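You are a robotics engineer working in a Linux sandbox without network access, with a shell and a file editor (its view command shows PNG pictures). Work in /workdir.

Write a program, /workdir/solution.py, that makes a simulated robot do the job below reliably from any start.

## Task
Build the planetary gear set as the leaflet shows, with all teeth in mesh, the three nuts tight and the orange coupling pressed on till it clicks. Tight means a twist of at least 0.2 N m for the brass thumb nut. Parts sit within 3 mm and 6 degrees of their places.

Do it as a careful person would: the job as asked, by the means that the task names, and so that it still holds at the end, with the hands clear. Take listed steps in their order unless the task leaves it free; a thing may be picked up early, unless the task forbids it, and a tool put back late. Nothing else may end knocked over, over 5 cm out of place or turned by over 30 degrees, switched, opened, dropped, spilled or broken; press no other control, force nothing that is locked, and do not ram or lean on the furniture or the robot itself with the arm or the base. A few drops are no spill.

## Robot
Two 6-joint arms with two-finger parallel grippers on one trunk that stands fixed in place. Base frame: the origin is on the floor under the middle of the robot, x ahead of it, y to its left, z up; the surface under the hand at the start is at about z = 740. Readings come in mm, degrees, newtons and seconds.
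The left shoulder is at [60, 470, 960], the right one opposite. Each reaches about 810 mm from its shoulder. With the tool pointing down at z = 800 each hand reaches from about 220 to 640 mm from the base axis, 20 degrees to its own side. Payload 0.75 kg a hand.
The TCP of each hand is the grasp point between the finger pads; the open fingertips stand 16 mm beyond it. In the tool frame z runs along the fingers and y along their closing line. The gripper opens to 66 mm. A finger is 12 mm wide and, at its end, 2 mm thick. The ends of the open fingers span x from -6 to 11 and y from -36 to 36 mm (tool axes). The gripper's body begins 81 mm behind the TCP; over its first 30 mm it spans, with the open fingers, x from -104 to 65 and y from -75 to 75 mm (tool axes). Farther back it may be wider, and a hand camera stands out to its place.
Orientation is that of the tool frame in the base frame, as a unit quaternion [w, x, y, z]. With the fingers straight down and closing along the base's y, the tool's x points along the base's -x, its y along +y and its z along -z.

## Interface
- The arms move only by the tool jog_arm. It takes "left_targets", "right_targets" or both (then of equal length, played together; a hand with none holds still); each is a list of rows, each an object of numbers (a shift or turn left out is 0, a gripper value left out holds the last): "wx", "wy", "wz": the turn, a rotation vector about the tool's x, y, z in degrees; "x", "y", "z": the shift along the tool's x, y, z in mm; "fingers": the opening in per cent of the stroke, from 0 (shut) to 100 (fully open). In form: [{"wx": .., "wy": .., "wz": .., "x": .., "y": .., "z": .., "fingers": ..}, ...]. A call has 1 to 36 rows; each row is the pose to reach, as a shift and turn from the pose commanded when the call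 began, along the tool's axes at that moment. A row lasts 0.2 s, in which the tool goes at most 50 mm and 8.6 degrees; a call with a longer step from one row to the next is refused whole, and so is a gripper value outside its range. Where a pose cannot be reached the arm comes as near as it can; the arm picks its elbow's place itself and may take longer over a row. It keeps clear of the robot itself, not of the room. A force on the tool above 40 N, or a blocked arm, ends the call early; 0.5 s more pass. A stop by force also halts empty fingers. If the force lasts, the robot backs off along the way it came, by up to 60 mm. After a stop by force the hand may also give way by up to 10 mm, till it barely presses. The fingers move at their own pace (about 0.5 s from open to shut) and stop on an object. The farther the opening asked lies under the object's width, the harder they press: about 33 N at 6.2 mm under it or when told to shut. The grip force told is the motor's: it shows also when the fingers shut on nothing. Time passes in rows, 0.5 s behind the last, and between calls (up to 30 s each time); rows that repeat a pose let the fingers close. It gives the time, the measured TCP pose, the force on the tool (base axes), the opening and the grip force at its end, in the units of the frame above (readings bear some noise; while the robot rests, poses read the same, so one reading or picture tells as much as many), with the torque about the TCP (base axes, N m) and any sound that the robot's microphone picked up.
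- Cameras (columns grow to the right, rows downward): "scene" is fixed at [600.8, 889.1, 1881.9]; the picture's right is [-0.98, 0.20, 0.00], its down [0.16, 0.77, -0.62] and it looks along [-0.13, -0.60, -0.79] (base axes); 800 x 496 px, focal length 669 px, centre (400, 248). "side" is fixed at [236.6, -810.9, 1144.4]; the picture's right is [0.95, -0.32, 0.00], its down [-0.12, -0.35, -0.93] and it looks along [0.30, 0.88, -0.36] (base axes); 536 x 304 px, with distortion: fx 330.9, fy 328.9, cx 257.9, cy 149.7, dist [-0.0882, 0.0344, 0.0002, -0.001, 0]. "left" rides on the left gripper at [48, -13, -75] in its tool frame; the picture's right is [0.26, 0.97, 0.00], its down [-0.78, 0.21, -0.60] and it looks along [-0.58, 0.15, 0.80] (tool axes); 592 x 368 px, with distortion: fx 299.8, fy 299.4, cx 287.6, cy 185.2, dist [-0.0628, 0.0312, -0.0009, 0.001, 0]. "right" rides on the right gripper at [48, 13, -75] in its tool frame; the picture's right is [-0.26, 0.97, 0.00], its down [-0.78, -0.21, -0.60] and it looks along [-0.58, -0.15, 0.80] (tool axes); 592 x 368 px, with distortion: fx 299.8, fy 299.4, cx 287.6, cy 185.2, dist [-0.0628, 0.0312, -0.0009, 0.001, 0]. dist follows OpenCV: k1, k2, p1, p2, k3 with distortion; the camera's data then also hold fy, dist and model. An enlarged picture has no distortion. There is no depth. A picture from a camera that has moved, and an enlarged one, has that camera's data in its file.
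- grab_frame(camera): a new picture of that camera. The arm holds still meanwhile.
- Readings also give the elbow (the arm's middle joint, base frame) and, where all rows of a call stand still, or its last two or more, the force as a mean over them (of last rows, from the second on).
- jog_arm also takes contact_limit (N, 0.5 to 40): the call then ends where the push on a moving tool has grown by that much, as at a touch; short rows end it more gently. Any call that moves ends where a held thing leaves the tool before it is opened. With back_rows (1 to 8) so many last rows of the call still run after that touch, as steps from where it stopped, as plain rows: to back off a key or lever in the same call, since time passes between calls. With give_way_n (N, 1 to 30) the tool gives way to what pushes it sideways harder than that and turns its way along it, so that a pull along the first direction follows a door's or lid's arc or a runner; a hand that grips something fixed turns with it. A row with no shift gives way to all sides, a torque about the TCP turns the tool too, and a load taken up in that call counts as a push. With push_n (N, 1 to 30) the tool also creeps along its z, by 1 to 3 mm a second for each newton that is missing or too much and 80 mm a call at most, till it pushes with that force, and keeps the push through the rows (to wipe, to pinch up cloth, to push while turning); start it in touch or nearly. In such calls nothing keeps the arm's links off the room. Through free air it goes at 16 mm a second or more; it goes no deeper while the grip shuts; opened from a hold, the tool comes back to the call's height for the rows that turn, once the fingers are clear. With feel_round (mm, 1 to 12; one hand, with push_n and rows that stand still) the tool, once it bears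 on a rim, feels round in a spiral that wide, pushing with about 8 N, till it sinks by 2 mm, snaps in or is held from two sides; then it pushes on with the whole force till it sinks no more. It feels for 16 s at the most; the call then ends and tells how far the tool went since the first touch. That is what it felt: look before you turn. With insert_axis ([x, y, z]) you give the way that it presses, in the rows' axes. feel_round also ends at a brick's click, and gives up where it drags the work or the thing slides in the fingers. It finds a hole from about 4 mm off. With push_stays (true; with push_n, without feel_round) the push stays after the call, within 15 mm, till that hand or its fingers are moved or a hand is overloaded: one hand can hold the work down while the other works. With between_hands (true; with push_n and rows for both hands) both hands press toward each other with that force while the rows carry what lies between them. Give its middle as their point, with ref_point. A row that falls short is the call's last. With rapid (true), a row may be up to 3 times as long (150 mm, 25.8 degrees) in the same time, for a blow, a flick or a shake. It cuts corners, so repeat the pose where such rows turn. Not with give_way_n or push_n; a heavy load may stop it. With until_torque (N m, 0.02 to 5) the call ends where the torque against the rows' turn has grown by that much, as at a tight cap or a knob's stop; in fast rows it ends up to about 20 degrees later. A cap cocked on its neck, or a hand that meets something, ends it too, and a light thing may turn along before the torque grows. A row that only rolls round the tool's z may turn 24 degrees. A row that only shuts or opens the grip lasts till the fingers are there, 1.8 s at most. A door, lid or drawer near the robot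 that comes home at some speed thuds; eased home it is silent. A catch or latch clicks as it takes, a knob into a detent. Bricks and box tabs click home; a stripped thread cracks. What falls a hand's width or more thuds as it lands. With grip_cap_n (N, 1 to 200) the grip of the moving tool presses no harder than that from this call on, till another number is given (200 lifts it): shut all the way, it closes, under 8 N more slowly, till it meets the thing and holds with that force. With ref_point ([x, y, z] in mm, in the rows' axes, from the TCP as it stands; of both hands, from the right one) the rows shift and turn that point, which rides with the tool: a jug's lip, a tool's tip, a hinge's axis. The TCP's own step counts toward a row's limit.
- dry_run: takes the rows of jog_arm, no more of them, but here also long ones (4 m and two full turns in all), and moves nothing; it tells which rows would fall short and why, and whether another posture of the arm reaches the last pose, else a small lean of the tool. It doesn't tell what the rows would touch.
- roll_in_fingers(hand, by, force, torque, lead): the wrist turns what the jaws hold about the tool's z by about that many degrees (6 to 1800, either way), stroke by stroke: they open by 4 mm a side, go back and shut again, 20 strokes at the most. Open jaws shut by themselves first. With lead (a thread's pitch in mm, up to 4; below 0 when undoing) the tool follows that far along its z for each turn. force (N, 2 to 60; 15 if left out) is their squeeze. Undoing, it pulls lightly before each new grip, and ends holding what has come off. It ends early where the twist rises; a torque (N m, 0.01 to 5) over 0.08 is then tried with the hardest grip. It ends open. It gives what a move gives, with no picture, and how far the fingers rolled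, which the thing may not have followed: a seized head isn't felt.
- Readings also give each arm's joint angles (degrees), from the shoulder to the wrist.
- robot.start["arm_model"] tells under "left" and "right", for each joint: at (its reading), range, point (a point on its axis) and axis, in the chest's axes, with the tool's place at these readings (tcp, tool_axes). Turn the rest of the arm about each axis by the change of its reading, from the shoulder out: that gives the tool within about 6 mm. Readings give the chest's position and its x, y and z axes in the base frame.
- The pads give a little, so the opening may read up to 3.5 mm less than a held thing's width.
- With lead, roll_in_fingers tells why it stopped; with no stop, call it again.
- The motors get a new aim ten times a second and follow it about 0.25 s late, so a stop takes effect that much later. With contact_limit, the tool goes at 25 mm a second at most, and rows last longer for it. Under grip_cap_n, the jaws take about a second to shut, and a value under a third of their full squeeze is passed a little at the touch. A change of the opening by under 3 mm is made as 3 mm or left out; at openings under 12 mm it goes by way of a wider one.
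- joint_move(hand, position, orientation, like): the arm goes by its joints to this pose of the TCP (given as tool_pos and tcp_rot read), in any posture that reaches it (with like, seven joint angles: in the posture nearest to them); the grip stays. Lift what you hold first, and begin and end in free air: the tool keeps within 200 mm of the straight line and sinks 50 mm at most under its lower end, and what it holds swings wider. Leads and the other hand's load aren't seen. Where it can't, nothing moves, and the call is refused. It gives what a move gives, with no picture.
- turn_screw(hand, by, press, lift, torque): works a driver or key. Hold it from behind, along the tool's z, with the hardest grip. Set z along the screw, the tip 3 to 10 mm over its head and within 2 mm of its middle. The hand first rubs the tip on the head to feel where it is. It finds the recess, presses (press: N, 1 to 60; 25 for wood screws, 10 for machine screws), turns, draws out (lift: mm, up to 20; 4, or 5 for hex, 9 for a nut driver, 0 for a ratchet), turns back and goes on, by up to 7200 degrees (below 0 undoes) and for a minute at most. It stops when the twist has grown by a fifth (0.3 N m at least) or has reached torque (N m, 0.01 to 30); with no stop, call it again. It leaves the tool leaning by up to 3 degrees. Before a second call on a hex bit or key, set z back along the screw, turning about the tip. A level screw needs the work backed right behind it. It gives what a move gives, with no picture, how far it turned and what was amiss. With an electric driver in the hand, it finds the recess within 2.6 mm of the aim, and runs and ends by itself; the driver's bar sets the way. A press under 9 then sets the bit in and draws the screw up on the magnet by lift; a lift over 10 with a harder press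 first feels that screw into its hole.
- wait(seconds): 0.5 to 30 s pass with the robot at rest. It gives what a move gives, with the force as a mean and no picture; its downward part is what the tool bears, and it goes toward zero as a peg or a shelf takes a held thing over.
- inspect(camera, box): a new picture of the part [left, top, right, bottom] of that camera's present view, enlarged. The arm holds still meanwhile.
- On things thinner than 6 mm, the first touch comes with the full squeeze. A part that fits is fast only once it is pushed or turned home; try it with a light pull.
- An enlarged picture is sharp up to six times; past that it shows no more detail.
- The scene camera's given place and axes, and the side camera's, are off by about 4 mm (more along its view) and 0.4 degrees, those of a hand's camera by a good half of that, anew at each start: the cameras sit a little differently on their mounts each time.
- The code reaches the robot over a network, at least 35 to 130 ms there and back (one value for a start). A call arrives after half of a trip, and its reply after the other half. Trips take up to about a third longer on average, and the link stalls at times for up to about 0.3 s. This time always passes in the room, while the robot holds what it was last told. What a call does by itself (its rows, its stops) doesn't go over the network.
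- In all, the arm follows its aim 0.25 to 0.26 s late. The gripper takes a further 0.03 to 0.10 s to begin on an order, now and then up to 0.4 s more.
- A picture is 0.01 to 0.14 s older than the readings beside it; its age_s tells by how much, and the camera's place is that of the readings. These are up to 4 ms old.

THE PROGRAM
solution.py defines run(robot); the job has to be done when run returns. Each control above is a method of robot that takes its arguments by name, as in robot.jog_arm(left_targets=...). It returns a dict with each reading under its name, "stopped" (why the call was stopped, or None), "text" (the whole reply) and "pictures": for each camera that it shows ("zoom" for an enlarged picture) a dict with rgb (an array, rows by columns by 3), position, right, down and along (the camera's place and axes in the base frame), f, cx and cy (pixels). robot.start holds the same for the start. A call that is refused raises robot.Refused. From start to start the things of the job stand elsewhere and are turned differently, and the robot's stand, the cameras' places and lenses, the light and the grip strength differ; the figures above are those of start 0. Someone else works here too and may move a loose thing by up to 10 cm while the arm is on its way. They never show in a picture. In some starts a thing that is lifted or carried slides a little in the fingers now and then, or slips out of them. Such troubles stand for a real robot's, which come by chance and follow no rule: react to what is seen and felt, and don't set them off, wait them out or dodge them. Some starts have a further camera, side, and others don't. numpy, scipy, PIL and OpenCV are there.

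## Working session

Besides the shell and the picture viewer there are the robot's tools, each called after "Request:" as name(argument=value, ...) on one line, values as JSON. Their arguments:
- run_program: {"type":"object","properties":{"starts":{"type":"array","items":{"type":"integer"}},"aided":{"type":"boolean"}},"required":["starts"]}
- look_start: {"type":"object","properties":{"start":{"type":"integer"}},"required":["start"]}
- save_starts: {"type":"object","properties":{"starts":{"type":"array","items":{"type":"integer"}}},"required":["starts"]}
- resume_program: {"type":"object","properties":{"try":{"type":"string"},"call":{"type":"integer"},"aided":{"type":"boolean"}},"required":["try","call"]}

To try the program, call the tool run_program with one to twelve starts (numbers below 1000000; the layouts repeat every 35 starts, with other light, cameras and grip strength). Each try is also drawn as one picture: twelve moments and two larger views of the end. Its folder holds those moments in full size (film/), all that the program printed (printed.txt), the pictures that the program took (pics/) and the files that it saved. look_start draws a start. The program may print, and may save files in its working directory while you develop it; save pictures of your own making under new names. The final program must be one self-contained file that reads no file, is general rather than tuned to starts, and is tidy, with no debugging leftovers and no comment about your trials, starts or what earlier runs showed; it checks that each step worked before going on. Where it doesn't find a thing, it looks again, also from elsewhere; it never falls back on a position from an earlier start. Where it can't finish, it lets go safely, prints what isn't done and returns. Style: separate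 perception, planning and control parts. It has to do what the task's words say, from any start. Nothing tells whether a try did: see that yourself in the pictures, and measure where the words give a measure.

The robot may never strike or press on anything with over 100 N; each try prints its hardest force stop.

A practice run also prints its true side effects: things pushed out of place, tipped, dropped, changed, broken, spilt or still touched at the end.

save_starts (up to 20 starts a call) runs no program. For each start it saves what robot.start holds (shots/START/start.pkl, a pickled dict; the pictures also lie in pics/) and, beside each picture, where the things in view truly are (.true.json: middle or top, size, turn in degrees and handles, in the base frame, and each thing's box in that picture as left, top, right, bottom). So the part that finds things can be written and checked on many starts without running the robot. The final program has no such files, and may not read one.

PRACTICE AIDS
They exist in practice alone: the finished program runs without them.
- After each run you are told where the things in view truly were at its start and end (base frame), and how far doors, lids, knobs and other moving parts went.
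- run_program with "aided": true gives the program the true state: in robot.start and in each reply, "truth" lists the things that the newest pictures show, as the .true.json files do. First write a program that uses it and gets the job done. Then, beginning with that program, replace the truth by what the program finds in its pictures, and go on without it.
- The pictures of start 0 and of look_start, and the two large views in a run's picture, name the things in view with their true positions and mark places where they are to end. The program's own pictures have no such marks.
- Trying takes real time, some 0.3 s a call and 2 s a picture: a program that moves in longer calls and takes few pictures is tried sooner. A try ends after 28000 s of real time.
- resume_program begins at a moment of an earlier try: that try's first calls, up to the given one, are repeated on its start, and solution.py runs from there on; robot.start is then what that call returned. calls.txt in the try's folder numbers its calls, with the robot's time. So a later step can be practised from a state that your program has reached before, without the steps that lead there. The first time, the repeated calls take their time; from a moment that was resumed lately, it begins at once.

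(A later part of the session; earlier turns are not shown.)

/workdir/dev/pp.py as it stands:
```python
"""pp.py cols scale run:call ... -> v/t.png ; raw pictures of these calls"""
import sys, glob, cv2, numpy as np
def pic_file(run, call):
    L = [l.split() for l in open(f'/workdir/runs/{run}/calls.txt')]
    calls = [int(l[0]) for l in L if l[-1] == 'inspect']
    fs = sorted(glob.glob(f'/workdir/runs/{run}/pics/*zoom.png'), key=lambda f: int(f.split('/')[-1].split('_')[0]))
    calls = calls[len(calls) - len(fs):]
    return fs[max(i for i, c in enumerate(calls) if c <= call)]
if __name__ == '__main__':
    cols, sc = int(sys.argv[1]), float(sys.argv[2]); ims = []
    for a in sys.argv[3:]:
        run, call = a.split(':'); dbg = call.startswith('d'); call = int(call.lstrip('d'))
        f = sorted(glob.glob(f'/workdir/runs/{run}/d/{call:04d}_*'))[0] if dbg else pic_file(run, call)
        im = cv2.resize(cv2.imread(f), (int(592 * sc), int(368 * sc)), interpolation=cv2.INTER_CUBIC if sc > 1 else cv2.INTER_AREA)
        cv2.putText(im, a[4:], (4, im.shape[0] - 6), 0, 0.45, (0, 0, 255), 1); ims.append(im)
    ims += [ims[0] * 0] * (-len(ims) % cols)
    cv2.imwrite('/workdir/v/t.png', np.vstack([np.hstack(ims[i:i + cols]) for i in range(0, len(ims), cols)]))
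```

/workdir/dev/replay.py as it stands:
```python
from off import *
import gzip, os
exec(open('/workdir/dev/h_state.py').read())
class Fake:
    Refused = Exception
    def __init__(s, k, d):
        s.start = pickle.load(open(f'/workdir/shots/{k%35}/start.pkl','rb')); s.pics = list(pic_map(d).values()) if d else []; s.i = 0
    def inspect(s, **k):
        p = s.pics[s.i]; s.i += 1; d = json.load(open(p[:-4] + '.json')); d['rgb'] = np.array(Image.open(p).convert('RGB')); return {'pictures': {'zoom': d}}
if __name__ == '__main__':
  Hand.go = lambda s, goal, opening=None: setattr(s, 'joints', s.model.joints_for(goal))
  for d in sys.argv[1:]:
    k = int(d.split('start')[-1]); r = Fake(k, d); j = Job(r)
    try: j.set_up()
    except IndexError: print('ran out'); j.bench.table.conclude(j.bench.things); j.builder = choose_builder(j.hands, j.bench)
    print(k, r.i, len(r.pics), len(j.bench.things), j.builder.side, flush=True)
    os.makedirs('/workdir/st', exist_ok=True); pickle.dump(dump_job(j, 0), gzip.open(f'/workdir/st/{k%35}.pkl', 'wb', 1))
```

```bash
cd /workdir; sed -n 1,330p src/i_plan.py
```

```text
# ======================================================================== planning

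Grasp = collections.namedtuple('Grasp', 'cost heading lean side')
Plan = collections.namedtuple('Plan', 'cost action arm thing grasp goal blockers ground', defaults=((), None))
LEANS = (0, 6, 12, 18, 24, 30, 36, 41, 44, 47, 50, 53)
MOST_LOAD = 11.3                                    # N m; the shoulder lifts little more than this
TIGHTNESS = {7.0: 0.0, 4.0: 0.3, 2.0: 1.2, 0.7: 4.0, 0.0: math.inf}
WALLS = {HOUSING: 51.0, RING: 49.9}                 # what is too wide for the gripper is taken by its wall
EXTRA_MOVE = 3.0                                    # the cost of carrying a part once more
BUILT = np.vstack([kind.shape.crown[::3] + UP * kind.seat for kind in (HOUSING, COVER, SUN)]
                  + [NUT.shape.crown[::2] + [*stud, NUT.seat] for stud in STUDS])       # the finished set's outline


def cheapest(plans):
    return min((plan for plan in plans if plan and plan.cost < math.inf), key=lambda plan: plan.cost, default=None)


def reach_of(side, point):
    return np.linalg.norm((point - SHOULDERS[side])[..., :2], axis=-1)


def viewpoint(model, point, distance, lean=0.0, swing=0.0, roll=0.0, bank=0.0):
    """A pose of the tool, as near to the wish as the arm allows, whose camera sees a point over the fingertips."""
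    heading = bearing_of(point - SHOULDERS[model.side])
    for farther, more, share in itertools.product((0, 40, 80, 140), range(0, 48 - int(lean), 4), (1.0, 0.7, 0.4)):
        slant = about_x(bank * share) @ about_y(-lean - more)
        rotation = about_z(heading + swing * share) @ slant @ DOWN @ about_z(roll * share)
        eye = point - rotation @ unit([-0.36, 0, 0.93]) * (distance + farther)
        tool = pose(rotation, eye - rotation @ MOUNTS[model.side][:3, 3])
        if model.reaches(tool) and model.joints_for(tool)[2] > 26 and tool[2, 3] > TABLE + 115 and tool[0, 3] < 590:
            return tool
    return None


def survey_views(model, distance):
    """Poses from which an arm's camera looks down on its share of the table."""
    sign = np.sign(SHOULDERS[model.side][1])
    aims = [SHOULDERS[model.side] * [1, 1, 0] + polar(radius, sign * angle, TABLE)
            for radius in range(300, 800, 70) for angle in range(-70, 21, 10)]
    views = [viewpoint(model, aim, distance, -12, swing) for aim in aims if aim[0] > 250 for swing in (-35, 0, 35)]
    return [view for view in views if view is not None]


def grasp_pose(kind, placed, heading, lean, side=0):
    """The tool's pose that holds a part at this pose; side tells which side of a wide part's wall is held."""
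    rotation, slant, pinch, tips = leaning(heading, lean), math.radians(lean), Gripper.PINCH, kind.grip[1]
    droop = 3 * math.cos(slant) + 5 * math.sin(slant)                  # of the fingertips' corner under the pinch
    if Thing(kind, placed).toppled:
        spot = np.maximum(apply(placed, UP * (tips + 5.5)), [-math.inf, -math.inf, TABLE + 1.5 + droop])
        return pose(rotation, spot - rotation @ pinch)
    if kind is NUT:                                 # it is turned on the wrist's axis, and carried by its upper half
        pinch, tips = (pinch, tips + lean / 8.5) if lean else (pinch * [0, 1, 1], tips)
    spot = polar(side * WALLS.get(kind, 0), heading + 90, tips + droop)
    tilt = aligning(UP, placed[:3, 2])
    return pose(tilt @ rotation, placed[:3, 3] + tilt @ (spot - rotation @ pinch))


def strain(model, tool, rise, weight):
    """How awkward it is for an arm to take a weight up and down by rise over this pose."""
    poses = tool, shifted(tool, UP * rise)
    if not all(model.reaches(each) for each in poses):
        return math.inf
    joints = np.array([model.joints_for(each) for each in poses])
    load = max(shoulder_load(model.side, each, weight) for each in joints)
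    if load > MOST_LOAD:
        return math.inf
    return ((max(0.0, load - MOST_LOAD + 0.9) / 0.5) ** 2 + (max(0.0, 40 - joints[:, 2].min()) / 11) ** 2
            + (joints[0, 5] / 70) ** 2 + max(0.0, 30 - joints[:, 4].min()) / 10)


def grasp_cost(model, kind, placed, grasp, rise, spare, obstacles, weight):
    tool = grasp_pose(kind, placed, *grasp[1:])
    cost = strain(model, tool, rise, weight)
    if cost < math.inf:
        cost += TIGHTNESS[Gripper(min(kind.grip[0] + spare, STROKE)).clearance(tool, obstacles)]
    return cost


def obstacles_round(bench, thing, placed, turning=False):
    """What the gripper must miss when it holds a thing at this pose, with what stands out on that thing itself."""
    points = np.vstack([bench.obstacles(thing), bench.table.clutter])
    points = points[np.linalg.norm(points[:, :2] - placed[:2, 3], axis=1) < 200]
    if (thing.kind in WALLS or thing.toppled) and not turning:
        crown, held = thing.kind.shape.crown, WALLS.get(thing.kind, 0) + thing.kind.grip[0] / 2
        stands_out = np.linalg.norm(crown[:, :2], axis=1) > held + 1 + 4 * thing.toppled
        points = np.vstack([points, apply(placed, crown[stands_out])])
    return points


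def grasps(model, thing, lean, obstacles, weight):
    """The ways to take a thing with this lean, best first."""
    ahead, wide = bearing_of(thing.position - SHOULDERS[model.side]), thing.kind in WALLS
    angles = np.arange(-105, 106, 7.5 if wide else 15)
    if thing.toppled and tilt_of(thing.pose) < 170:  # the fingers must close across its axis
        angles = wrap(bearing_of(thing.pose[:3, 2]) - ahead + np.array([0, 180]))
    ways = [Grasp(0.0, ahead + angle, lean, side) for angle in angles for side in ((1, -1) if wide else (0,))]

    def cost(way):
        failed = sum(side == model.side and abs(wrap(heading - way.heading)) < 12 for side, heading in thing.failures)
        return lean / 8 + 0.7 * failed + grasp_cost(model, thing.kind, thing.pose, way, 20, 12, obstacles, weight)

    return sorted(way for way in (way._replace(cost=cost(way)) for way in ways) if way.cost < math.inf)


def plan_move(arms, bench, thing, goals, mounting, leans=LEANS):
    """The best way for one of the arms to take a thing and set it at one of the goals; None if there is none."""
    kind, best = thing.kind, Plan(math.inf, 'mount' if mounting else 'carry', None, thing, None, None)
    rise = kind.catches[0] + 5 if mounting else 25
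    here = obstacles_round(bench, thing, thing.pose)
    there = [obstacles_round(bench, thing, goal, not mounting) for goal in goals]
    for lean, arm in itertools.product(leans, arms):
        reach = max(reach_of(arm.side, thing.position), min(reach_of(arm.side, goal[:3, 3]) for goal in goals))
        if lean / 8 >= best.cost or reach > 810:
            continue
        takes = grasps(arm.model, thing, lean, here, kind.weight)
        for goal, obstacles in zip(goals, there) if takes else ():
            ahead = bearing_of(goal[:3, 3] - SHOULDERS[arm.side])
            coarseness = mounting * (max(0.0, reach_of(arm.side, goal[:3, 3]) - 575) / 25) ** 2     # of a stretched arm
            if kind.period and mounting:
                swing = yaw_of(goal) - yaw_of(thing.pose)
                options = [(take, ahead + wrap(take.heading + swing - ahead, kind.period) + extra)
                           for take in takes for extra in (0, -kind.period, kind.period)]
            else:
                options = [(takes[0], ahead + angle) for angle in range(-105, 106, 15)]
            for take, heading in options:
                cost = take.cost + coarseness
                if cost < best.cost and abs(heading - ahead) < 110:
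                    give = take._replace(heading=heading)
                    cost += grasp_cost(arm.model, kind, goal, give, rise, 6, obstacles, kind.weight)
                    if cost < best.cost:
                        placed = upright(goal[:3, 3], yaw_of(thing.pose) + heading - take.heading)
                        best = best._replace(cost=cost, arm=arm, grasp=take, goal=placed)
    return cheapest([best])


def plan_mounting(arms, bench, thing):
    """The best way to take a part straight to its place."""
    return plan_move(arms, bench, thing, bench.slots(thing.kind), True, (0,) if thing.kind is NUT else LEANS)


def price_of(blockers):
    return sum(EXTRA_MOVE * max(1.0, blocker.kind.weight / 2) for blocker in blockers)


def with_blockers(plan, movable, *later):
    """The plan with those of the movable parts that are in its way or in that of the later plans."""
    moves, kind = [plan, *later], plan.thing.kind
    tools = [grasp_pose(kind, move.thing.pose, *move.grasp[1:]) for move in moves]
    tools += [move.goal @ inverse(move.thing.pose) @ tool for move, tool in zip(moves, tools)]
    gripper, landing = Gripper(min(kind.grip[0] + 12, STROKE)), apply(plan.goal, kind.shape.crown)
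    blockers = [other for other in movable if min(gripper.clearance(tool, other.crown) for tool in tools) < 2
                or plan.action == 'carry' and gaps_to(landing, other.crown).min() < 10]
    swept = np.vstack([apply(tool, Gripper.UNDERSIDE * share) for tool in tools for share in np.linspace(0.2, 1, 5)])
    tallest = max([other.kind.height for other in blockers], default=0)
    ground = np.vstack([landing, swept[swept[:, 2] < TABLE + 25 + tallest]])
    return plan._replace(cost=plan.cost + price_of(blockers), blockers=blockers, ground=ground)


def free_spots(bench, thing, costs_of, count, keep_off=()):
    """A few places on the table, well apart, with room for this thing and the fingers; the cheapest first."""
    radius = 0.8 * thing.kind.radius if thing.kind.period else thing.kind.radius
    spots = TableMap.CELLS[::2, ::2][bench.table.room[::2, ::2] > min(0.6 * radius + 24, 47)]
    middles = [other.position for other in bench.things if other is not thing]
    taken = np.vstack([bench.obstacles(thing), bench.table.clutter, middles, *keep_off])
    gaps = cKDTree(taken[:, :2]).query(spots[:, :2])[0] - thing.kind.radius
    cramped = (np.maximum(0, 45 - gaps) / 18) ** 2 + (np.maximum(0, 285 - spots[:, 0]) / 22) ** 2
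    costs = np.where((gaps > 10) & (spots[:, 0] > 245), costs_of(spots) + cramped, math.inf)
    chosen = []
    while len(chosen) < count and len(spots) and costs.min() < math.inf:
        chosen.append(spots[costs.argmin()])
        costs[np.linalg.norm(spots - chosen[-1], axis=1) < 30] = math.inf
    return chosen


def stretch(side, kind, points):
    """A rough cost of handling a kind of part at these points."""
    reach = reach_of(side, points)
    return (np.maximum(0, reach - 570 + 18 * kind.weight) / 35) ** 2 + (np.maximum(0, 300 - reach) / 35) ** 2


def plan_relay(arms, builder, bench, thing, movable=()):
    """The best way to bring a part to where the builder takes it well; the movable parts may have to make way."""
    others = [other for other in bench.things if other is not thing and other not in movable]
    cleared, plans = bench.imagine(others + [thing]), []
    for arm in [arm for arm in arms if reach_of(arm.side, thing.position) < 810]:
        def costs_of(spots):
            least = min(reach_of(arm.side, thing.position) - 120, 640)
            crowding = sum(price_of([other]) * (np.linalg.norm(spots - other.position, axis=1)
                                                < other.kind.radius + thing.kind.radius + 15) for other in movable)
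            return (stretch(builder.side, thing.kind, spots) + stretch(arm.side, thing.kind, spots) + crowding
                    + (np.maximum(0, least - reach_of(arm.side, spots)) / 60) ** 2)

        for spot in free_spots(cleared, thing, costs_of, 4):
            first = plan_move([arm], cleared, thing, [upright(spot)], False)
            moved = first and Thing(thing.kind, first.goal)
            if second := first and plan_mounting([builder], bench.imagine(others + [moved]), moved):
                plans.append(with_blockers(first._replace(cost=first.cost + second.cost + EXTRA_MOVE), movable, second))
    return cheapest(plans)


def handover_spots(builder, bench):
    """The places at which both arms can lift the ring gear, if it is on the other arm's side."""
    spots = TableMap.CELLS[::2, ::2][bench.table.room[::2, ::2] > 55]
    needed = any(ring.position[1] * SHOULDERS[builder.side][1] < 0 for ring in bench.loose(RING))
    return spots[needed & (np.maximum(reach_of('left', spots), reach_of('right', spots)) < 575)]


def handover_cost(gaps):
    """The cost of leaving only these gaps round the places at which the ring gear can be handed over."""
    return (np.maximum(0, RING.radius + 24 - gaps.max(-1)) / 5) ** 2 if gaps.size else 0.0


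def plan_clearing(arms, builder, bench, thing, ground):
    """The best way to carry a part off some ground."""
    plans, handovers = [], handover_spots(builder, bench)
    for arm in [arm for arm in arms if reach_of(arm.side, thing.position) < 810]:
        def costs_of(spots):
            gaps = np.linalg.norm(spots[:, None] - handovers, axis=2) - thing.kind.radius
            crowding = handover_cost(np.minimum(gaps, gaps_to(bench.housing.crown, handovers)))
            return (stretch(arm.side, thing.kind, spots) + np.linalg.norm(spots - thing.position, axis=1) / 400
                    + np.minimum(stretch(builder.side, thing.kind, spots), EXTRA_MOVE)
                    + np.minimum(crowding, 2 * EXTRA_MOVE) * (thing.kind is not RING))

        for spot in free_spots(bench, thing, costs_of, 3, [ground, [thing.position]]):
            if plan := plan_move([arm], bench, thing, [upright(spot)], False):
                plans.append(plan._replace(cost=plan.cost + costs_of(spot[None])[0]))
    return cheapest(plans)


def resting_place(model, bench, thing, hold, rotation):
    """A free place on the table, and its cost, for the part in an arm's fingers to rest tilted like this."""
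    def costs_of(spots):
        return stretch(model.side, thing.kind, spots) + np.linalg.norm(spots - thing.position, axis=1) / 200

    def cost(placed):
        tool = placed @ inverse(hold)
        total = strain(model, tool, 25, kind.weight) + costs_of(placed[None, :3, 3])[0]
        if total == math.inf:
            return total
        obstacles = obstacles_round(bench, thing, placed, turning=True)
        if tilt_of(placed) > 60:                    # it has yet to be turned up from there
            later = Grasp(0.0, bearing_of(-placed[:3, 2]), 47, 0)
            total += min(grasp_cost(model, kind, placed, later, 20, 20, obstacles, kind.weight), 20)
        return total + TIGHTNESS[Gripper(kind.grip[0] + 10).clearance(tool, obstacles)]

    kind, spots = thing.kind, free_spots(bench, thing, costs_of, 10)
    places = [kind.resting(about_z(yaw) @ rotation, spot) for spot in spots for yaw in range(0, 360, 15)]
    return min(((cost(place), place) for place in places), key=lambda choice: choice[0], default=(math.inf, None))


def plan_righting(arms, bench, thing):
    """The best way to turn a toppled part up by a quarter turn at most, or else to lay it where that can be done."""
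    obstacles, tilt, plans = obstacles_round(bench, thing, thing.pose), tilt_of(thing.pose), []
    for arm, lean in itertools.product(arms, LEANS):
        takes = grasps(arm.model, thing, lean, obstacles, thing.kind.weight)[:2]
        for take, way in itertools.product(takes, (1, -1, 0)):
            swing = way * min(tilt, 90.0)
            rotation = turn(polar(swing, take.heading + 90)) @ thing.pose[:3, :3]
            cost = take.cost + tilt_of(rotation) / 4
            least = min((plan.cost for plan in plans), default=math.inf)
            if abs(lean - swing) < 55 and tilt_of(rotation) < tilt + 1 and cost < least:
                hold = inverse(grasp_pose(thing.kind, thing.pose, *take[1:])) @ thing.pose
                extra, goal = resting_place(arm.model, bench, thing, hold, rotation)
                plans.append(Plan(cost + extra, 'carry', arm, thing, take, goal))
    return cheapest(plans)


def plan_reseating(arm, bench, tipped):
    """The best way to take hold of the carrier at this pose; None if the planets cover its hub."""
    carrier = bench.mounted(CARRIER)[0]
    riders = [apply(tipped @ inverse(carrier.pose), thing.crown) for thing in bench.mounted(PIN, BUSH, PLANET)]
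    obstacles, thing = np.vstack([bench.housing.crown, *riders]), Thing(CARRIER, tipped)
    return cheapest(Plan(take.cost + grasp_cost(arm.model, CARRIER, carrier.pose, take, 10, 6, obstacles, 0.0),
                         'reseat', arm, thing, take, carrier.pose)
                    for lean in LEANS[:4] for take in grasps(arm.model, thing, lean, obstacles, CARRIER.weight))


def housing_cost(side, placed):
    """How badly the housing stands for the arm that is to build in it."""
    farthest = reach_of(side, apply(placed, [[*stud, 0] for stud in STUDS])).max()
    return math.inf if farthest > 582 else (max(0.0, farthest - 545) / 14) ** 2


def plan_drag(arm, bench, thing, cost_at, extra_cost):
    """The best way to draw a thing over the table toward an arm, with the parts that must make way first."""
    inward = bearing_of(SHOULDERS[arm.side] - thing.position)
    rim = thing.crown[ConvexHull(thing.crown[:, :2]).vertices]
    others = [(other, other.crown, gaps_to(rim, other.crown).min()) for other in bench.things if other is not thing
              and (not other.mounted or other is bench.housing) and other.gap_to(thing.position) < 420]
    around = obstacles_round(bench, thing, thing.pose)
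    takes = [take for lean in LEANS for take in grasps(arm.model, thing, lean, around, 0.0)]
    plans = []
    for angle in range(-36, 37, 6) if takes else ():
        skews = [abs(wrap(take.heading + 90 * take.side - inward - angle)) * abs(take.side) for take in takes]
        cost, skew, take = min((take.cost + (skew / extra_cost) ** 2, skew, take) for take, skew in zip(takes, skews))
        for distance in range(20, 250, 10):
            shift = polar(distance, inward + angle)
            goal = shifted(thing.pose, shift)
            if not arm.model.reaches(grasp_pose(thing.kind, goal, *take[1:])):
                break
            overhang = max(0.0, 45 - bench.table.room_at(apply(goal, 0.7 * thing.kind.bounds)).min()) / 15
            total = cost + cost_at(goal) + distance / 60 + (angle / 25) ** 2 + overhang ** 2
            if total == math.inf or overhang >= 3 or total > min((plan.cost for plan in plans), default=math.inf):
                continue
            margin, blockers = 9 + skew * thing.kind.radius / 400, []
            for other, crown, gap in others:
                passing, final = gaps_to(np.vstack([rim, rim + shift]), crown).min(), gaps_to(rim + shift, crown).min()
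                if passing < min(margin, gap - 0.5) or other.kind in LEAFLET and final < min(margin + 8, gap):
                    blockers.append(other)
            if all(other in bench.movable() for other in blockers):
                widened = apply(thing.pose, thing.kind.shape.crown[::2] * (1 + margin / 55))
                ground = np.vstack([widened + shift * share for share in np.linspace(0, 1, 5)])
                plans.append(Plan(total + price_of(blockers), 'drag', arm, thing, take, goal, blockers, ground))
    return cheapest(plans)


def ways_to_take(arms, bench, thing):
    """Poses of the tool that could take a part if the housing and the other parts were out of the way."""
    fixed = bench.imagine([other for other in bench.things if other.kind is PARTS_BLOCK])
    obstacles = obstacles_round(fixed, thing, thing.pose)
    return [grasp_pose(thing.kind, thing.pose, *way[1:]) for lean in LEANS for arm in arms
            for way in grasps(arm.model, thing, lean, obstacles, thing.kind.weight)]


def far_parts(arms, bench):
    """The parts near the housing that only a leaning hand reaches, each with the ways to take it."""
    return {thing: ways_to_take(arms, bench, thing) for thing in bench.loose()
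            if thing.kind is not RING and thing.gap_to(bench.housing.position) < 260
```

```bash
cd /workdir; sed -n 1,206p src/d_parts.py
```

```text
STUDS = [polar(66, angle)[:2] for angle in (60, 180, 300)]
PIN_HOLES = [polar(30, angle)[:2] for angle in (0, 120, 240)]
BLOCK_HOLES = {(-87.5, 0, 4): 5.4, (-53.5, 0, 4): 5.4, (-19.5, 0, 4): 5.4, (50.3, 0, 4): 10.4}     # floor: radius


def eared_disc(low, high, bore=0.0, hole=3.35):
    """The outline that housing, ring gear and cover share: a round wall with an ear for each stud."""
    shape = Shape().solid(56, low, high, bore=bore)
    for stud in STUDS:
        angle = bearing_of(stud)
        shape.arc(56, high, start=angle + 12, end=angle + 108, count=20)
        shape.arc(9.9, high, stud, angle - 90, angle + 90, count=8).arc(hole, high, stud, count=8)
        shape.solid(10, low, high, stud, bore=hole).solid(6.5, low, high, stud * 56 / 66)
    return shape


def housing_shape():
    shape = eared_disc(0, 53.9, bore=46, hole=3).post(56, 14, 51, count=4)
    shape.arc(46, 53.9, count=60).arcs((46, 30.1), (21.4, 34.7), (25.7, 35.8), count=24)
    shape.solid(25.7, 30, 35.8, bore=21.6).slab(-88, 80, -80, 80, 12)
    for stud in STUDS:
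        shape.post(3, 57, 97, stud, count=8).arc(1.95, 101, stud, count=6).solid(3, 54, 101, stud)
    return shape


def spider(shape, hub, end, low, high):
    """Adds the three arms of the carrier or its top."""
    for hole in PIN_HOLES:
        along = pose(about_z(bearing_of(hole)))
        for side in (-end, end):
            shape.line(apply(along, [hub, side, high]), apply(along, [27, side, high]), count=5)
        shape.solid(end, low, high, hole * 0.5).solid(end - 2, low, high, hole * 0.6)
    return shape


def carrier_shape():
    shape = Shape().arcs((4, 44.1), (6, 41), (10, 24.7), count=18).post(6, 26, 40, count=4)
    shape.solid(6, 25, 41).solid(4, 41, 44.1).solid(10, 0, 24.7).solid(16, 10, 15.2)
    for hole in PIN_HOLES:
        shape.arc(5.15, 22.1, hole, count=12).arc(6.2, 23.1, hole, count=12).arc(10.05, 22.7, hole, count=20)
        shape.post(10, 11, 21, hole, count=3).solid(10, 10, 22.7, hole, bore=6.2)
    return spider(shape, 15, 9.5, 10, 15.2)


def carrier_top_shape():
    shape = Shape().arcs((9.5, 9.2), (15.05, 8.9), (9.5, 0.5), count=28).solid(15, 0, 8.9, bore=9.5)
    for hole in PIN_HOLES:
        angle = bearing_of(hole)
        shape.arc(5.45, 3.7, hole, count=16).arc(9.5, 3.7, hole, angle - 90, angle + 90, count=12)
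        shape.solid(9.5, 0, 3.7, hole, bore=5.45)
        along = pose(about_z(angle))
        for side in (-9.5, 9.5):
            shape.line(apply(along, [14, side, 3.7]), apply(along, [30, side, 3.7]), count=5)
        shape.solid(7.5, 0, 3.7, hole * 0.57)
    return shape


def bearing_shape(bore, radius, height, seal):
    shape = Shape().arcs((bore + 0.75, height), (seal[0], height), (seal[1], height), (radius - 1.05, height))
    shape.arcs((radius, height - 1), (radius, 0.9), (bore, 0.9), count=24).post(radius, 2, height - 2, count=3)
    return shape.solid(radius, 0.9, height - 1, bore=bore)


def pin_shape():
    shape = Shape().arcs((3.55, 33), (5, 30.8), (5, 1.5), count=24).post(5, 3, 29, count=10)
    return shape.solid(5, 1.5, 30.8).solid(3.55, 0, 33)


def bush_shape():
    shape = Shape().arcs((5.35, 17.1), (7.2, 16.6), (11, 1.6)).post(7.2, 3, 15, count=5)
    return shape.solid(7.2, 0, 16.6, bore=5.3).solid(11, 0, 1.6, bore=7)


def planet_shape():
    shape = Shape().arcs((8.25, 15.2), (12.4, 15.2), count=40).arc(7.45, 1.7, count=16)
    return shape.solid(12.4, 0, 15.2, bore=7.6).solid(17, 0, 12, bore=13)


def ring_shape():
    return eared_disc(0, 18, bore=47.4).arc(47.4, 18, count=60).solid(48, 0, 15, bore=43.6)


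def sun_shape():
    shape = Shape().arcs((3.1, 70.9), (4.7, 68.6), (6.4, 59.8), (7.4, 58.4), (8.5, 20.8), count=20)
    shape.arc(12.4, 15.1, count=40).post(7.4, 23, 57, count=8)
    shape.solid(3.1, 68, 70.9).solid(4.7, 58, 68.6).solid(7.4, 20, 58.4).solid(8.5, 15, 20.8)
    return shape.solid(12.4, 0, 15.1).solid(17, 0, 12, bore=13)


def cover_shape():
    shape = eared_disc(0, 19.3).arcs((8.95, 27.2), (17.7, 31.2), (22.9, 31.6)).arc(23, 19.4, count=20)
    return shape.solid(23, 19, 31.6, bore=17.8).solid(18, 19, 27.2, bore=9)


def nut_shape():
    shape = Shape().arcs((3.35, 15), (12, 15), count=36).post(12.9, 6, 13.5, count=4)
    return shape.solid(12.9, 6, 14, bore=3.3).solid(12, 5, 15, bore=3.3).solid(8.5, 0, 5, bore=3.3)


def coupling_shape():
    shape = Shape().arcs((17, 26), (19, 24), (19, 14), count=40).post(19, 15, 23, count=3)
    return shape.solid(17, 24, 26).solid(19, 14, 24).solid(11, 0, 14)


def parts_block_shape():
    shape = Shape().slab(-107.5, 107.5, -26, 26, 16)
    for floor, radius in BLOCK_HOLES.items():
        shape.arc(radius, 16, floor, count=int(radius) + 6).solid(radius + 11, 0, 16, floor, bore=radius)
    return shape


class Kind:
    """A kind of thing.

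    grip: the width that the fingers hold and the height of their tips on the part;
    seat: the height of its foot in the housing;
    catches: the heights over its seat at which it may catch on its way down;
    period: the turn after which its outline is the same (0 for round parts);
    teeth: their number, on a gear that must be turned to mesh; weight: in newtons;
    hue: the logarithms of red and of blue over green on its top, counted from the table's.
    """

    def __init__(self, name, shape, grip=None, seat=0.0, catches=(), period=0, teeth=0, count=1,
                 weight=0.8, hue=(-0.13, 0.25)):
        self.name, self.shape, self.grip, self.seat, self.catches = name, shape, grip, seat, catches
        self.period, self.teeth, self.count, self.weight, self.hue = period, teeth, count, weight, hue
        self.pitch = 360 / teeth if teeth else period
        self.radius = float(np.linalg.norm(shape.crown[:, :2], axis=1).max())
        self.height = float(shape.crown[:, 2].max())
        self.sway = 0.25 * self.radius               # how far its rim may drop when it slips in the fingers
        self.bounds = np.array([polar(self.radius, angle, z) for angle in range(0, 360, 45) for z in (0, self.height)])
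        self.whole_shape, self.rests = shape, []

    def may_topple(self, tilts, underside):
        """Tells the tilts at which such a part comes to rest after a fall, and the edges that then show besides."""
        self.whole_shape = underside.include(self.shape, pose())
        self.rests = [about_y(tilt) @ about_z(60) for tilt in tilts]

    def resting(self, rotation, spot):
        """The pose of such a part that touches the table, turned like this, with its middle over a spot."""
        lowest = (np.vstack(self.shape.hulls) @ rotation[2]).min(initial=0.0)
        return pose(rotation, [*(spot - rotation[:, 2] * self.height / 2)[:2], TABLE - lowest])


HOUSING = Kind('gear housing', housing_shape(), (10, 42), period=360, weight=0)
PARTS_BLOCK = Kind('parts block', parts_block_shape(), period=360, hue=(-0.5, 0.5))
LARGE_BEARING = Kind('large bearing', bearing_shape(10, 21, 12, (13.3, 17.8)), (42, 6.5), 30, (5.8,))
CARRIER = Kind('planet carrier', carrier_shape(), (12, 29), 31, (11,), period=120, weight=1.9)
PIN = Kind('planet pin', pin_shape(), (10, 20), 46.5, (7.6,), count=3)
BUSH = Kind('bronze bush', bush_shape(), (14.4, 7), 54.2, (25,), count=3, hue=(0.17, -0.35))
PLANET = Kind('planet gear', planet_shape(), (33, 4), 56, (23, 15.4), teeth=15, count=3)
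RING = Kind('ring gear', ring_shape(), (12, 5), 54, (47, 17.5), period=120, weight=5.8)
SUN = Kind('sun gear shaft', sun_shape(), (14.8, 34), 55.4, (18.8, 15), teeth=15, weight=1.8)
CARRIER_TOP = Kind('carrier top', carrier_top_shape(), (30, 4.2), 71.4, (55, 7.7), period=120)
COVER = Kind('housing cover', cover_shape(), (46, 22), 71.5, (40, 29), period=120, weight=3.4, hue=(-0.38, 0.12))
SMALL_BEARING = Kind('small bearing', bearing_shape(7.5, 17.5, 11, (10.55, 14.65)), (35, 5.3), 99.2, (28, 17),
                     hue=(0.55, 0.03))
NUT = Kind('thumb nut', nut_shape(), (25.5, 4), 90.9, (12.5,), count=3, hue=(0.06, -0.55))
COUPLING = Kind('orange coupling', coupling_shape(), (38, 15), 116.4, (11,), hue=(0.22, -0.12))
TOP_HOLE = Kind('hole of the carrier top', Shape().solid(9.5, 0, 3.7), (0, 2))
LEAFLET = [LARGE_BEARING, CARRIER, PIN, BUSH, PLANET, RING, SUN, CARRIER_TOP, COVER, SMALL_BEARING, NUT, COUPLING]
FLAT = [RING, CARRIER_TOP, COVER]                   # after a fall they may lean on other things
CARRIER.may_topple((33.7,), Shape())
PIN.may_topple((90,), Shape())
BUSH.may_topple((104, 180), Shape().arcs((11, 0), (5.35, 0)))
SUN.may_topple((102,), Shape())
NUT.may_topple((50, 90, 180), Shape().arcs((3.8, 0), (8.5, 0), (12, 5)))
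COUPLING.may_topple((60, 90, 180), Shape().arcs((5.9, 0), (10.4, 0), (11, 14)).post(11, 2, 12))
TOPPLED = 27.0                                      # the tilt beyond which a part no longer stands on its foot
RIDGES = (11.0, 13.4, 14.4, 15.4), 15.15            # radii on a gear's hub and on its teeth's ridges; their height
THREAD_PITCH = 1.0
NUT_TORQUE = 0.3                                    # N m as read, of which the wrist's own friction takes up to 0.08


class Thing:
    """One part, where it was last seen."""

    def __init__(self, kind, placed):
        self.kind, self.pose, self.mounted = kind, placed, False
        self.failures = []                          # the arms and headings with which a step failed on it

    def gap_to(self, point):
        """How far, seen from above, a point lies from this thing."""
        return float(np.linalg.norm(self.crown[:, :2] - point[:2], axis=1).min())

    @property
    def position(self):
        return self.pose[:3, 3]

    @property
    def toppled(self):
        return self.kind not in FLAT and tilt_of(self.pose) > TOPPLED

    @property
    def shape(self):
        return self.kind.whole_shape if self.toppled else self.kind.shape

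    @property
    def crown(self):
        return apply(self.pose, self.kind.shape.crown)

    @property
    def bounds(self):
        return apply(self.pose, self.kind.bounds)
```

```bash
cd /workdir; cat src/e_fit.py | sed -n 1,200p; cat dev/t_cp.py; cat /tmp/st3.py
```

```text
# ======================================================================== perception

Fit = collections.namedtuple('Fit', 'pose score count information')
Patch = collections.namedtuple('Patch', 'area spot radius mask whole')
WOOD = np.float32([0.15, -0.26])                    # a hue: the logarithms of red and of blue over green


def opened(mask, radius):
    """The mask without what is thinner than a disc."""
    disc = cv2.getStructuringElement(cv2.MORPH_ELLIPSE, (2 * radius + 1,) * 2)
    return cv2.morphologyEx(mask.astype(np.uint8), cv2.MORPH_OPEN, disc) > 0


def closed(mask, radius):
    return ~opened(~mask, radius)


def depth_in(mask):
    return cv2.distanceTransform(mask.astype(np.uint8), cv2.DIST_L2, 3)


def looseness(spread, frame=np.eye(4), pivot=None):
    """Covariance of a twist in frame, for these spreads of shift and turn in the pivot's frame."""
    change = np.eye(6) if pivot is None else twists_from(frame, pivot)
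    return change @ np.diag(np.square(spread)) @ change.T


class Picture:
    """An undistorted picture from a hand's camera, and the fitting of shapes to its edges."""

    def __init__(self, data, model, opening):
        self.rgb, self.model, self.gripper = data['rgb'], model, Gripper(opening)
        self.f, self.centre = float(data['f']), np.array([data['cx'] - 0.5, data['cy'] - 0.5])
        self.size = np.array(self.rgb.shape[1::-1])
        axes = Rotation.from_matrix(np.array([data['right'], data['down'], data['along']], float).T).as_matrix()
        self.joints = solve_joints(model.side, pose(axes, data['position']) @ inverse(MOUNTS[model.side]))
        self.camera = model.tool(self.joints) @ model.mount
        self.tone = cv2.GaussianBlur(np.log(self.rgb.astype(np.float32) + 20), (0, 0), 0.9)
        self._directions = {}

    @property
    def tool(self):
        return self.camera @ inverse(self.model.mount)

    def pixels(self, points, camera=None):
        points = apply(inverse(self.camera if camera is None else camera), points)
        return points[..., :2] / np.maximum(points[..., 2:], 1.0) * self.f + self.centre

    def on_level(self, pixels, z):
        """The points at height z that pixels show."""
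        rays = (np.asarray(pixels) - self.centre) / self.f @ self.camera[:3, :2].T + self.camera[:3, 2]
        return self.camera[:3, 3] + rays * (z - self.camera[2, 3]) / np.minimum(rays[..., 2:], -0.05)

    def scale(self, point):
        """Pixels to the millimetre at a point."""
        return self.f / max(apply(inverse(self.camera), point)[2], 20.0)

    def hull_of(self, points):
        return cv2.convexHull(np.clip(self.pixels(points), -3e4, 3e4).astype(np.int32))

    def inside(self, pixels):
        return ((pixels > 2) & (pixels < self.size - 3)).all(-1)

    def fingers(self):
        """Where the fingers cover the picture."""
        mask = np.zeros(self.rgb.shape[:2], np.uint8)
        for side in (1, -1):
            corners = (Gripper.FINGER.corners + [0, self.gripper.opening / 2, 0]) * [1, side, 1]
            cv2.fillConvexPoly(mask, self.hull_of(apply(self.tool, corners)), 1)
        return cv2.dilate(mask, np.ones((int(self.f / 40), int(self.f / 40)), np.uint8)) > 0

    def directions(self, shrink):
        """Doubled edge direction at each pixel of the shrunk picture; its length tells how clear the edge is."""
        if shrink not in self._directions:
            tone = cv2.resize(self.tone, None, fx=1 / shrink, fy=1 / shrink, interpolation=cv2.INTER_AREA)
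            self._directions[shrink] = edge_directions(tone)
        return self._directions[shrink]

    def hue(self):
        """The hue of each pixel, counted from the table's."""
        hue = self.tone[..., [0, 2]] - self.tone[..., 1:2]
        wood = (np.abs(hue - WOOD).max(2) < 0.13) & (self.tone[..., 1] > 4.3)
        return hue - (np.median(hue[wood], axis=0) if wood.mean() > 0.05 else WOOD)

    def odd(self):
        """Where the picture shows something other than bare table: another hue, or a sharp edge."""
        slope = np.mean(cv2.Sobel(self.tone, -1, 1, 0, scale=0.125) ** 2
                        + cv2.Sobel(self.tone, -1, 0, 1, scale=0.125) ** 2, axis=2)
        return (np.linalg.norm(self.hue, axis=2) > 0.17) | (slope > 0.055 ** 2)

    def floor(self):
        """Where the picture looks past the table's front edge."""
        bare = opened(~self.odd & ~self.fingers, 3)
        table = np.zeros(bare.shape, np.uint8)
        if bare.any():
            cv2.fillConvexPoly(table, cv2.convexHull(np.argwhere(bare)[:, ::-1].astype(np.int32)), 1)
        return (depth_in(table) < 2.5) & (self.on_level(np.indices(self.size).T, TABLE)[..., 0] < 290)

    def view_depth(self):
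        """How many pixels each pixel lies from the fingers and from the picture's border."""
        return depth_in(np.pad(~self.fingers[2:-2, 2:-2], 2))

    def sample(self, image, points, camera=None):
        pixels = np.clip(np.round(self.pixels(points, camera)), 0, self.size - 1).astype(int)
        return image[pixels[..., 1], pixels[..., 0]]

    def covered(self, things, margin):
        """Where these things, and margin round them, cover the picture."""
        mask = np.zeros(self.rgb.shape[:2], np.uint8)
        for thing in things:
            if (thing.position - self.camera[:3, 3]) @ self.camera[:3, 2] > 50:
                for hull in thing.kind.shape.hulls:
                    outline = self.hull_of(apply(thing.pose, hull))
                    cv2.fillConvexPoly(mask, outline, 1)
                    cv2.polylines(mask, [outline], True, 1, int(2 * margin * self.scale(thing.position)) + 1)
        return mask > 0

    def in_sight(self, points, hiders):
        eye = self.camera[:3, 3]
        seen = (np.abs(self.pixels(points) - self.size / 2) < self.size).all(1)
        seen &= (points - eye) @ self.camera[:3, 2] > 10
        for shape, placed in [(self.gripper, self.tool), *hiders]:
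            back = inverse(placed)
            seen[seen] = ~shape.hides(apply(back, points[seen]), apply(back, eye))
        return seen

    def outline(self, shape, placed, hiders=()):
        """A shape's edge points (in its frame), their pixels and normals, and which of them are in sight."""
        points, tangents = shape.edges_from(apply(inverse(placed), self.camera[:3, 3]))
        spots = apply(placed, points)
        pixels = self.pixels(spots)
        along = self.pixels(spots + 0.1 * tangents @ placed[:3, :3].T) - pixels
        normals = along[:, ::-1] * [1, -1] / np.maximum(np.linalg.norm(along, axis=1), 1e-9)[:, None]
        return points, pixels, normals, self.in_sight(spots, [(shape, placed), *hiders])

    def edge_offsets(self, pixels, normals, reach):
        """Offset along each normal to the likeliest edge within reach, and how clear that edge is."""
        span = int(math.ceil(reach)) + 2
        steps = np.arange(-span, span + 0.1, 0.5, dtype=np.float32)
        profile = 0
        for side in (-1.5, 0, 1.5):
            start = pixels + side * normals[:, ::-1] * [1, -1]
            grid = (start[:, None] + steps[None, :, None] * normals[:, None]).astype(np.float32)
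            profile = profile + cv2.remap(self.tone, grid, None, cv2.INTER_LINEAR, borderMode=cv2.BORDER_REPLICATE)
        slope = np.linalg.norm(profile[:, 2:] - profile[:, :-2], axis=2) / 3
        before, here, after, steps = slope[:, :-2], slope[:, 1:-1], slope[:, 2:], steps[2:-2]
        clear = here ** 2 / (here ** 2 + 0.03 ** 2)
        merit = np.where((here >= before) & (here > after), clear * here ** 0.25 * np.exp(-(steps / reach) ** 2), 0)
        best, rows = merit.argmax(1), np.arange(len(pixels))
        before, here, after = before[rows, best], here[rows, best], after[rows, best]
        fine = 0.25 * (before - after) / np.minimum(before - 2 * here + after, -1e-9)
        return steps[best] + np.clip(fine, -0.25, 0.25), clear[rows, best] * (merit[rows, best] > 0)

    def slide(self, shape, guesses, reach, hiders=(), keep=3, grain=1.0):
        """Slides each guessed pose over its level, by up to reach; gives the poses that match the edges best."""
        scale = self.scale(guesses[0][:3, 3])
        shrink = int(np.clip(round(0.75 * grain * scale), 1, 8))
        field, span, found = self.directions(shrink), int(reach * scale / shrink) + 1, []
        for guess in guesses:
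            points, pixels, normals, seen = self.outline(shape, guess, hiders)
            if seen.sum() < 8:
                continue
            cells, normals = np.round((pixels[seen] + 0.5) / shrink - 0.5).astype(int), normals[seen]
            low, high = cells.min(0), cells.max(0) + 1
            template = np.zeros((high[1] - low[1], high[0] - low[0], 2), np.float32)
            doubled = np.stack([normals[:, 0] ** 2 - normals[:, 1] ** 2, 2 * normals[:, 0] * normals[:, 1]], 1)
            np.add.at(template, (cells[:, 1] - low[1], cells[:, 0] - low[0]), doubled)
            window = cv2.warpAffine(field, np.float32([[1, 0, span - low[0]], [0, 1, span - low[1]]]),
                                    tuple(int(v) for v in high - low + 2 * span), flags=cv2.INTER_NEAREST)
            scores = cv2.matchTemplate(window, template, cv2.TM_CCORR) / seen.sum()
            middle = apply(guess, points[seen].mean(0))
            for _ in range(keep):
                _, score, _, peak = cv2.minMaxLoc(scores)
                cv2.circle(scores, peak, 3, -1.0, -1)
                target = self.on_level(self.pixels(middle) + (np.array(peak) - span) * shrink, middle[2])
                found.append((score, shifted(guess, target - middle)))
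        return [match[1] for match in sorted(found, key=lambda match: -match[0])[:keep]]

    def refine(self, shape, placed, loose, hiders=(), prior=None, reaches=(1.2, 0.8, 0.5, 0.3, 0.3)):
        """Draws a shape onto the picture's edges. It may leave its prior pose as the covariance loose allows."""
        prior, stiffness = placed if prior is None else prior, np.linalg.inv(loose)
        scale = self.scale(apply(placed, shape.points.mean(0)))
        for reach in np.clip(np.array(reaches) * scale, 2.0, 14.0):
            points, pixels, normals, seen = self.outline(shape, placed, hiders)
            seen &= self.inside(pixels)
            if seen.sum() < 8:
                return no_fit(placed)
            offsets, clear = self.edge_offsets(pixels[seen], normals[seen], reach)
            slope = self.pixel_slope(placed, points[seen], normals[seen])
            drift, step = pose_twist(inverse(prior) @ placed), np.zeros(6)
            for width in (reach, 0.6 * reach, 0.35 * reach):
                weights = clear / (1 + ((offsets - slope @ step) / width) ** 2) ** 2
                information = slope.T @ (slope * weights[:, None])
from ph import *
def st(run,n):
    return state(run,max(c for c in (int(f[-8:-4]) for f in glob.glob(f'/workdir/runs/{run}/ck/*')) if c<=n))
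def pic(j,run,n,side):
    p = pic_file(run, n); d = json.load(open(p[:-4] + '.json')); d['rgb'] = np.array(Image.open(p).convert('RGB'))
    return Picture(d,[h for h in j.hands if h.side==side][0].model,66)
if __name__=='__main__':
  j=st('048_start18',580); t=[t for t in j.bench.things if t.kind is COUPLING][0]; j2=st('048_start14',276); t2=[t for t in j2.bench.things if t.kind is COUPLING][0]
  P=[(pic(j,'048_start18',578,'right'),t.pose),(pic(j,'048_start18',581,'right'),t.pose),(pic(j2,'048_start14',272,'right'),t2.pose)]
  res=[]
  for z0 in (0,1,2):
   for h in (14,15,16,17):
    for r in (10,10.5,11):
      for R in (18.2,18.75):
        sh=Shape().arcs((16.75,29),(18.75,27),(R,h),count=40).post(18.75,h+1,26,count=3).arcs((r-0.5,z0),(r,h),(5.5,z0)).post(r,2,13).solid(16.75,27,29).solid(18.75,h+.3,27).solid(r,z0+.3,h)
        fs=[max((p.refine(sh,s,looseness((5,5,1.5,3,3,5),s,upright(s[:3,3])),reaches=(2,1.2,.8,.5,.3,.3)) for s in p.slide(sh,[g],8,keep=2)),key=merit_of) for p,g in P]
        res.append((round(np.mean([f.score for f in fs]),3),z0,h,r,R,[round(f.score,2) for f in fs],[round(tilt_of(f.pose)) for f in fs]))
  for x in sorted(res,key=lambda x:-x[0])[:8]: print(x)
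import glob,re,collections,numpy as np
def vec(s): return [float(x) for x in s.split()]
for name,low in (('ring gear','40.0'),('housing cover','22.0')):
    rows=[]
    for f in sorted(glob.glob('runs/04[6-9]_*/log.txt')+glob.glob('runs/05*/log.txt')):
        cur=None
        for l in open(f):
            if re.search(r' (MOUNT|CARRY|DRAG|SEARCH|RELAY) ',l):
                cur=dict(run=f[5:-8],n=l.split()[0],works=0,al=None,held=0,first=None,end='',tilt=[],lean=re.search(r'lean (\d+)',l)[1],stage=0) if 'MOUNT' in l and name in l else None
                if cur: rows.append(cur)
            elif cur:
                m=re.search(r'align +\[(.*?)\] asm (\S+) n(\d+)',l)
                if m and not cur['first']: cur['al']=vec(m[1]); cur['asm']=int(m[3])
                m=re.search(r'held \S+ n(\d+) \[(.*?)\]',l)
                if m and not cur['first']: cur['held']=int(m[1])
                if m and cur['stage']==1: cur['tilt'].append(round(float(np.hypot(*vec(m[2])[3:5]))))
                m=re.search(r'sink +(\S+) \[(.*?)\] F \[(.*?)\]',l)
                if m and m[1]==low and not cur['first']: cur['first']=vec(m[2]); cur['stage']=1
                if m and cur['stage']==1 and float(m[1])<float(low)-8: cur['stage']=2
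                if '! work' in l and cur['stage']==1: cur['works']+=1
                if 'MISHAP' in l: cur['end']+=l.split(name)[-1].strip()[:10]+('@%d '%cur['stage']); cur['stage']=3
    rows=[r for r in rows if r['first']]
    print(name,len(rows),collections.Counter((r['works'],r['end'][:12]) for r in rows))
    print(' held n of clean',sorted(r['held'] for r in rows if not r['works']))
    for r in rows:
        if r['works']: print('  ',r['run'],r['n'],'lean',r['lean'],'n',r['held'],r['asm'],r['al'][:3],r['al'][5],r['first'][:3],'w',r['works'],r['tilt'],r['end'])
```

```bash
cd /workdir; grep -n "housing cover" runs/055_start130/log.txt | head; W=170 dev/lg 055_start130 716 735; cat dev/ph.py | head -40
```

```text
13:  23   46.1 identify (321 598) a11400 r156 None  | carrier top 0.20 n179 ring gear 0.17 n123 housing cover 0.15 n161 2.2s
16:  26   46.1 identify (293 10) a1691 r77 None  | carrier top 0.23 n128 housing cover 0.18 n146 ring gear 0.17 n54 0.9s
24:  35   58.3 identify (532 586) a20470 r194 None  | carrier top 0.25 n178 housing cover 0.19 n192 ring gear 0.15 n168 0.3s
25:  36   58.3 identify (235 160) a6381 r131 None  | carrier top 0.21 n158 ring gear 0.17 n94 housing cover 0.16 n116 1.5s
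33:  46   72.6 identify (318 -246) a2480 r94 None  | ring gear 0.27 n58 carrier top 0.21 n176 housing cover 0.14 n118 1.4s
45:  66  114.0 identify (347 -301) a12631 r100 housing cover [-0.41, 0.1] | housing cover 0.79 n214 ring gear 0.57 n168 sun gear shaft 0.32 n137 3.0s
47:  68  114.0 identify (507 -292) a6834 r91 ring gear [-0.15, 0.26] | ring gear 0.88 n168 housing cover 0.47 n214 planet gear 0.47 n85 4.4s
405: 718 1103.3 MOUNT right housing cover (341 -305) cost 0.1 head 45 lean 0 -> (423 -128)
429: 748 1151.0 !! MISHAP the housing cover caught on its way in
434: 758 1171.2 MOUNT right housing cover (531 -310) cost 0.0 head 19 lean 0 -> (423 -127)
 717 1103.3 asm 0.71 n300 [0.2 0.1 0.1] carrier 0.58 57.9
 718 1103.3 seated 0.75 n141 [0.2 0.2 -0.3 0.2 0. 0.2]
 718 1103.3 MOUNT right housing cover (341 -305) cost 0.1 head 45 lean 0 -> (423 -128)
 720 1109.9 loose 0.81 [-0.8 -0.3 0.1 -0. 0.1 3.7]
 723 1114.3 gripped w 45.6 F 32.2 err [0.2 0.3 -0.8]
 725 1116.1 held 0.73 n139 [0.2 0.1 0.4 0.2 -0.2 -0.]
 727 1121.9 held 0.72 n139 [0. -0.1 -0.2 -0.1 0.1 0.]
 729 1123.6 held 0.72 n139 [-0. 0. -0. -0. -0. -0.]
 730 1123.6 align [-0.6 -1.2 46.3 -0.3 -0.2 0.] asm 0.00 n0 [0. -0. 0.] carrier 0.00 57.7
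 732 1124.8 align [0.1 -0.3 45.8 0.1 -0.3 0.1] asm 0.00 n0 [0. -0. 0.] carrier 0.00 57.7
 733 1127.0 sink 33.0 [-0.1 0.6 32.4 0.2 -0. -0.2] F [0.6 1.2 0.5]
 734 1127.0 held 0.75 n139 [0. -0. -0. 0. -0. 0.]
 735 1128.9 sink 22.0 [1.2 0.8 28.9 0.3 -0.5 -0.3] F [0.3 -1. 12.]
from replay import *
from pp import pic_file
import glob, re
def state(run, n):
    k = int(run.split('start')[-1]); j = Job(Fake(k, None)); load_job(j, pickle.load(gzip.open(f'/workdir/runs/{run}/ck/{n:04d}.pkl'))); return j
def picture(j, run, n, opening=66):
    p = pic_file(run, n); d = json.load(open(p[:-4] + '.json')); d['rgb'] = np.array(Image.open(p).convert('RGB'))
    for h in j.hands:
        pic = Picture(d, h.model, opening)
        if np.abs(chain(h.side, pic.joints)[0] @ MOUNTS[h.side] - pose(np.array([d['right'], d['down'], d['along']]).T, d['position'])).max() < 1 and within_limits(pic.joints) and h is j.builder: return pic
    return Picture(d, j.builder.model, opening)
def top_view(pic, placed, z, R, px=300):
    g = np.linspace(-R, R, px); P = np.stack([*np.meshgrid(g, -g), np.full((px, px), z)], -1)
    return cv2.remap(pic.rgb, pic.pixels(apply(placed, P)).astype(np.float32), None, cv2.INTER_CUBIC)[:, :, ::-1].copy()
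def fold(pic, placed, count, plain, radii, height, hiders=(), tol=0.05):
    angles = np.arange(24 * count) * 15 / count
    points = apply(placed, [[polar(radius, angle, height) for angle in angles] for radius in (plain, *radii)])
    pixels = pic.pixels(points)
    seen = (pic.in_sight(points.reshape(-1, 3), hiders).reshape(points.shape[:2]) & pic.inside(pixels)).all(0)
    tones = cv2.remap(pic.tone, pixels.astype(np.float32), None, cv2.INTER_LINEAR)
    alike = np.exp(-np.square((tones[1:] - tones[0]) / tol).mean(2)).mean(0)
    return (alike * seen).reshape(count, 24).sum(0) / np.maximum(seen.reshape(count, 24).sum(0), 1), seen.mean()
def peak(f):
    s = f + 0.7 * (np.roll(f, 1) + np.roll(f, -1)) + 0.3 * (np.roll(f, 2) + np.roll(f, -2)); k = s.argmax()
    w = np.maximum(s - (s.max() + np.median(s)) / 2, 0) * (np.abs(wrap(np.arange(24) - k, 24)) < 5)
    return (k + w @ wrap(np.arange(24) - k, 24) / w.sum()) / 24, (s.max() - s[np.abs(wrap(np.arange(24) - k, 24)) >= 5].max()) / 3
def after_mount(run, name):
    L = open(f'/workdir/runs/{run}/log.txt').read().split('\n'); cks = [int(f[-8:-4]) for f in glob.glob(f'/workdir/runs/{run}/ck/*')]; out = []; on = False
    for l in L:
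        if 'MOUNT' in l: on = name in l.split('(')[0]
        if on and ' seated' in l and int(l.split()[0]) in cks: out.append(int(l.split()[0]))
    return out
if __name__ == '__main__':
    ims = []
    for s in range(47, 59):
        run = f'040_start{s}'
        for n in after_mount(run, 'planet gear'):
            j = state(run, n); ps = j.bench.mounted(PLANET)
            if not ps: continue
            pic = picture(j, run, n); hid = j.bench.hiders(near=ps[0].position)
```

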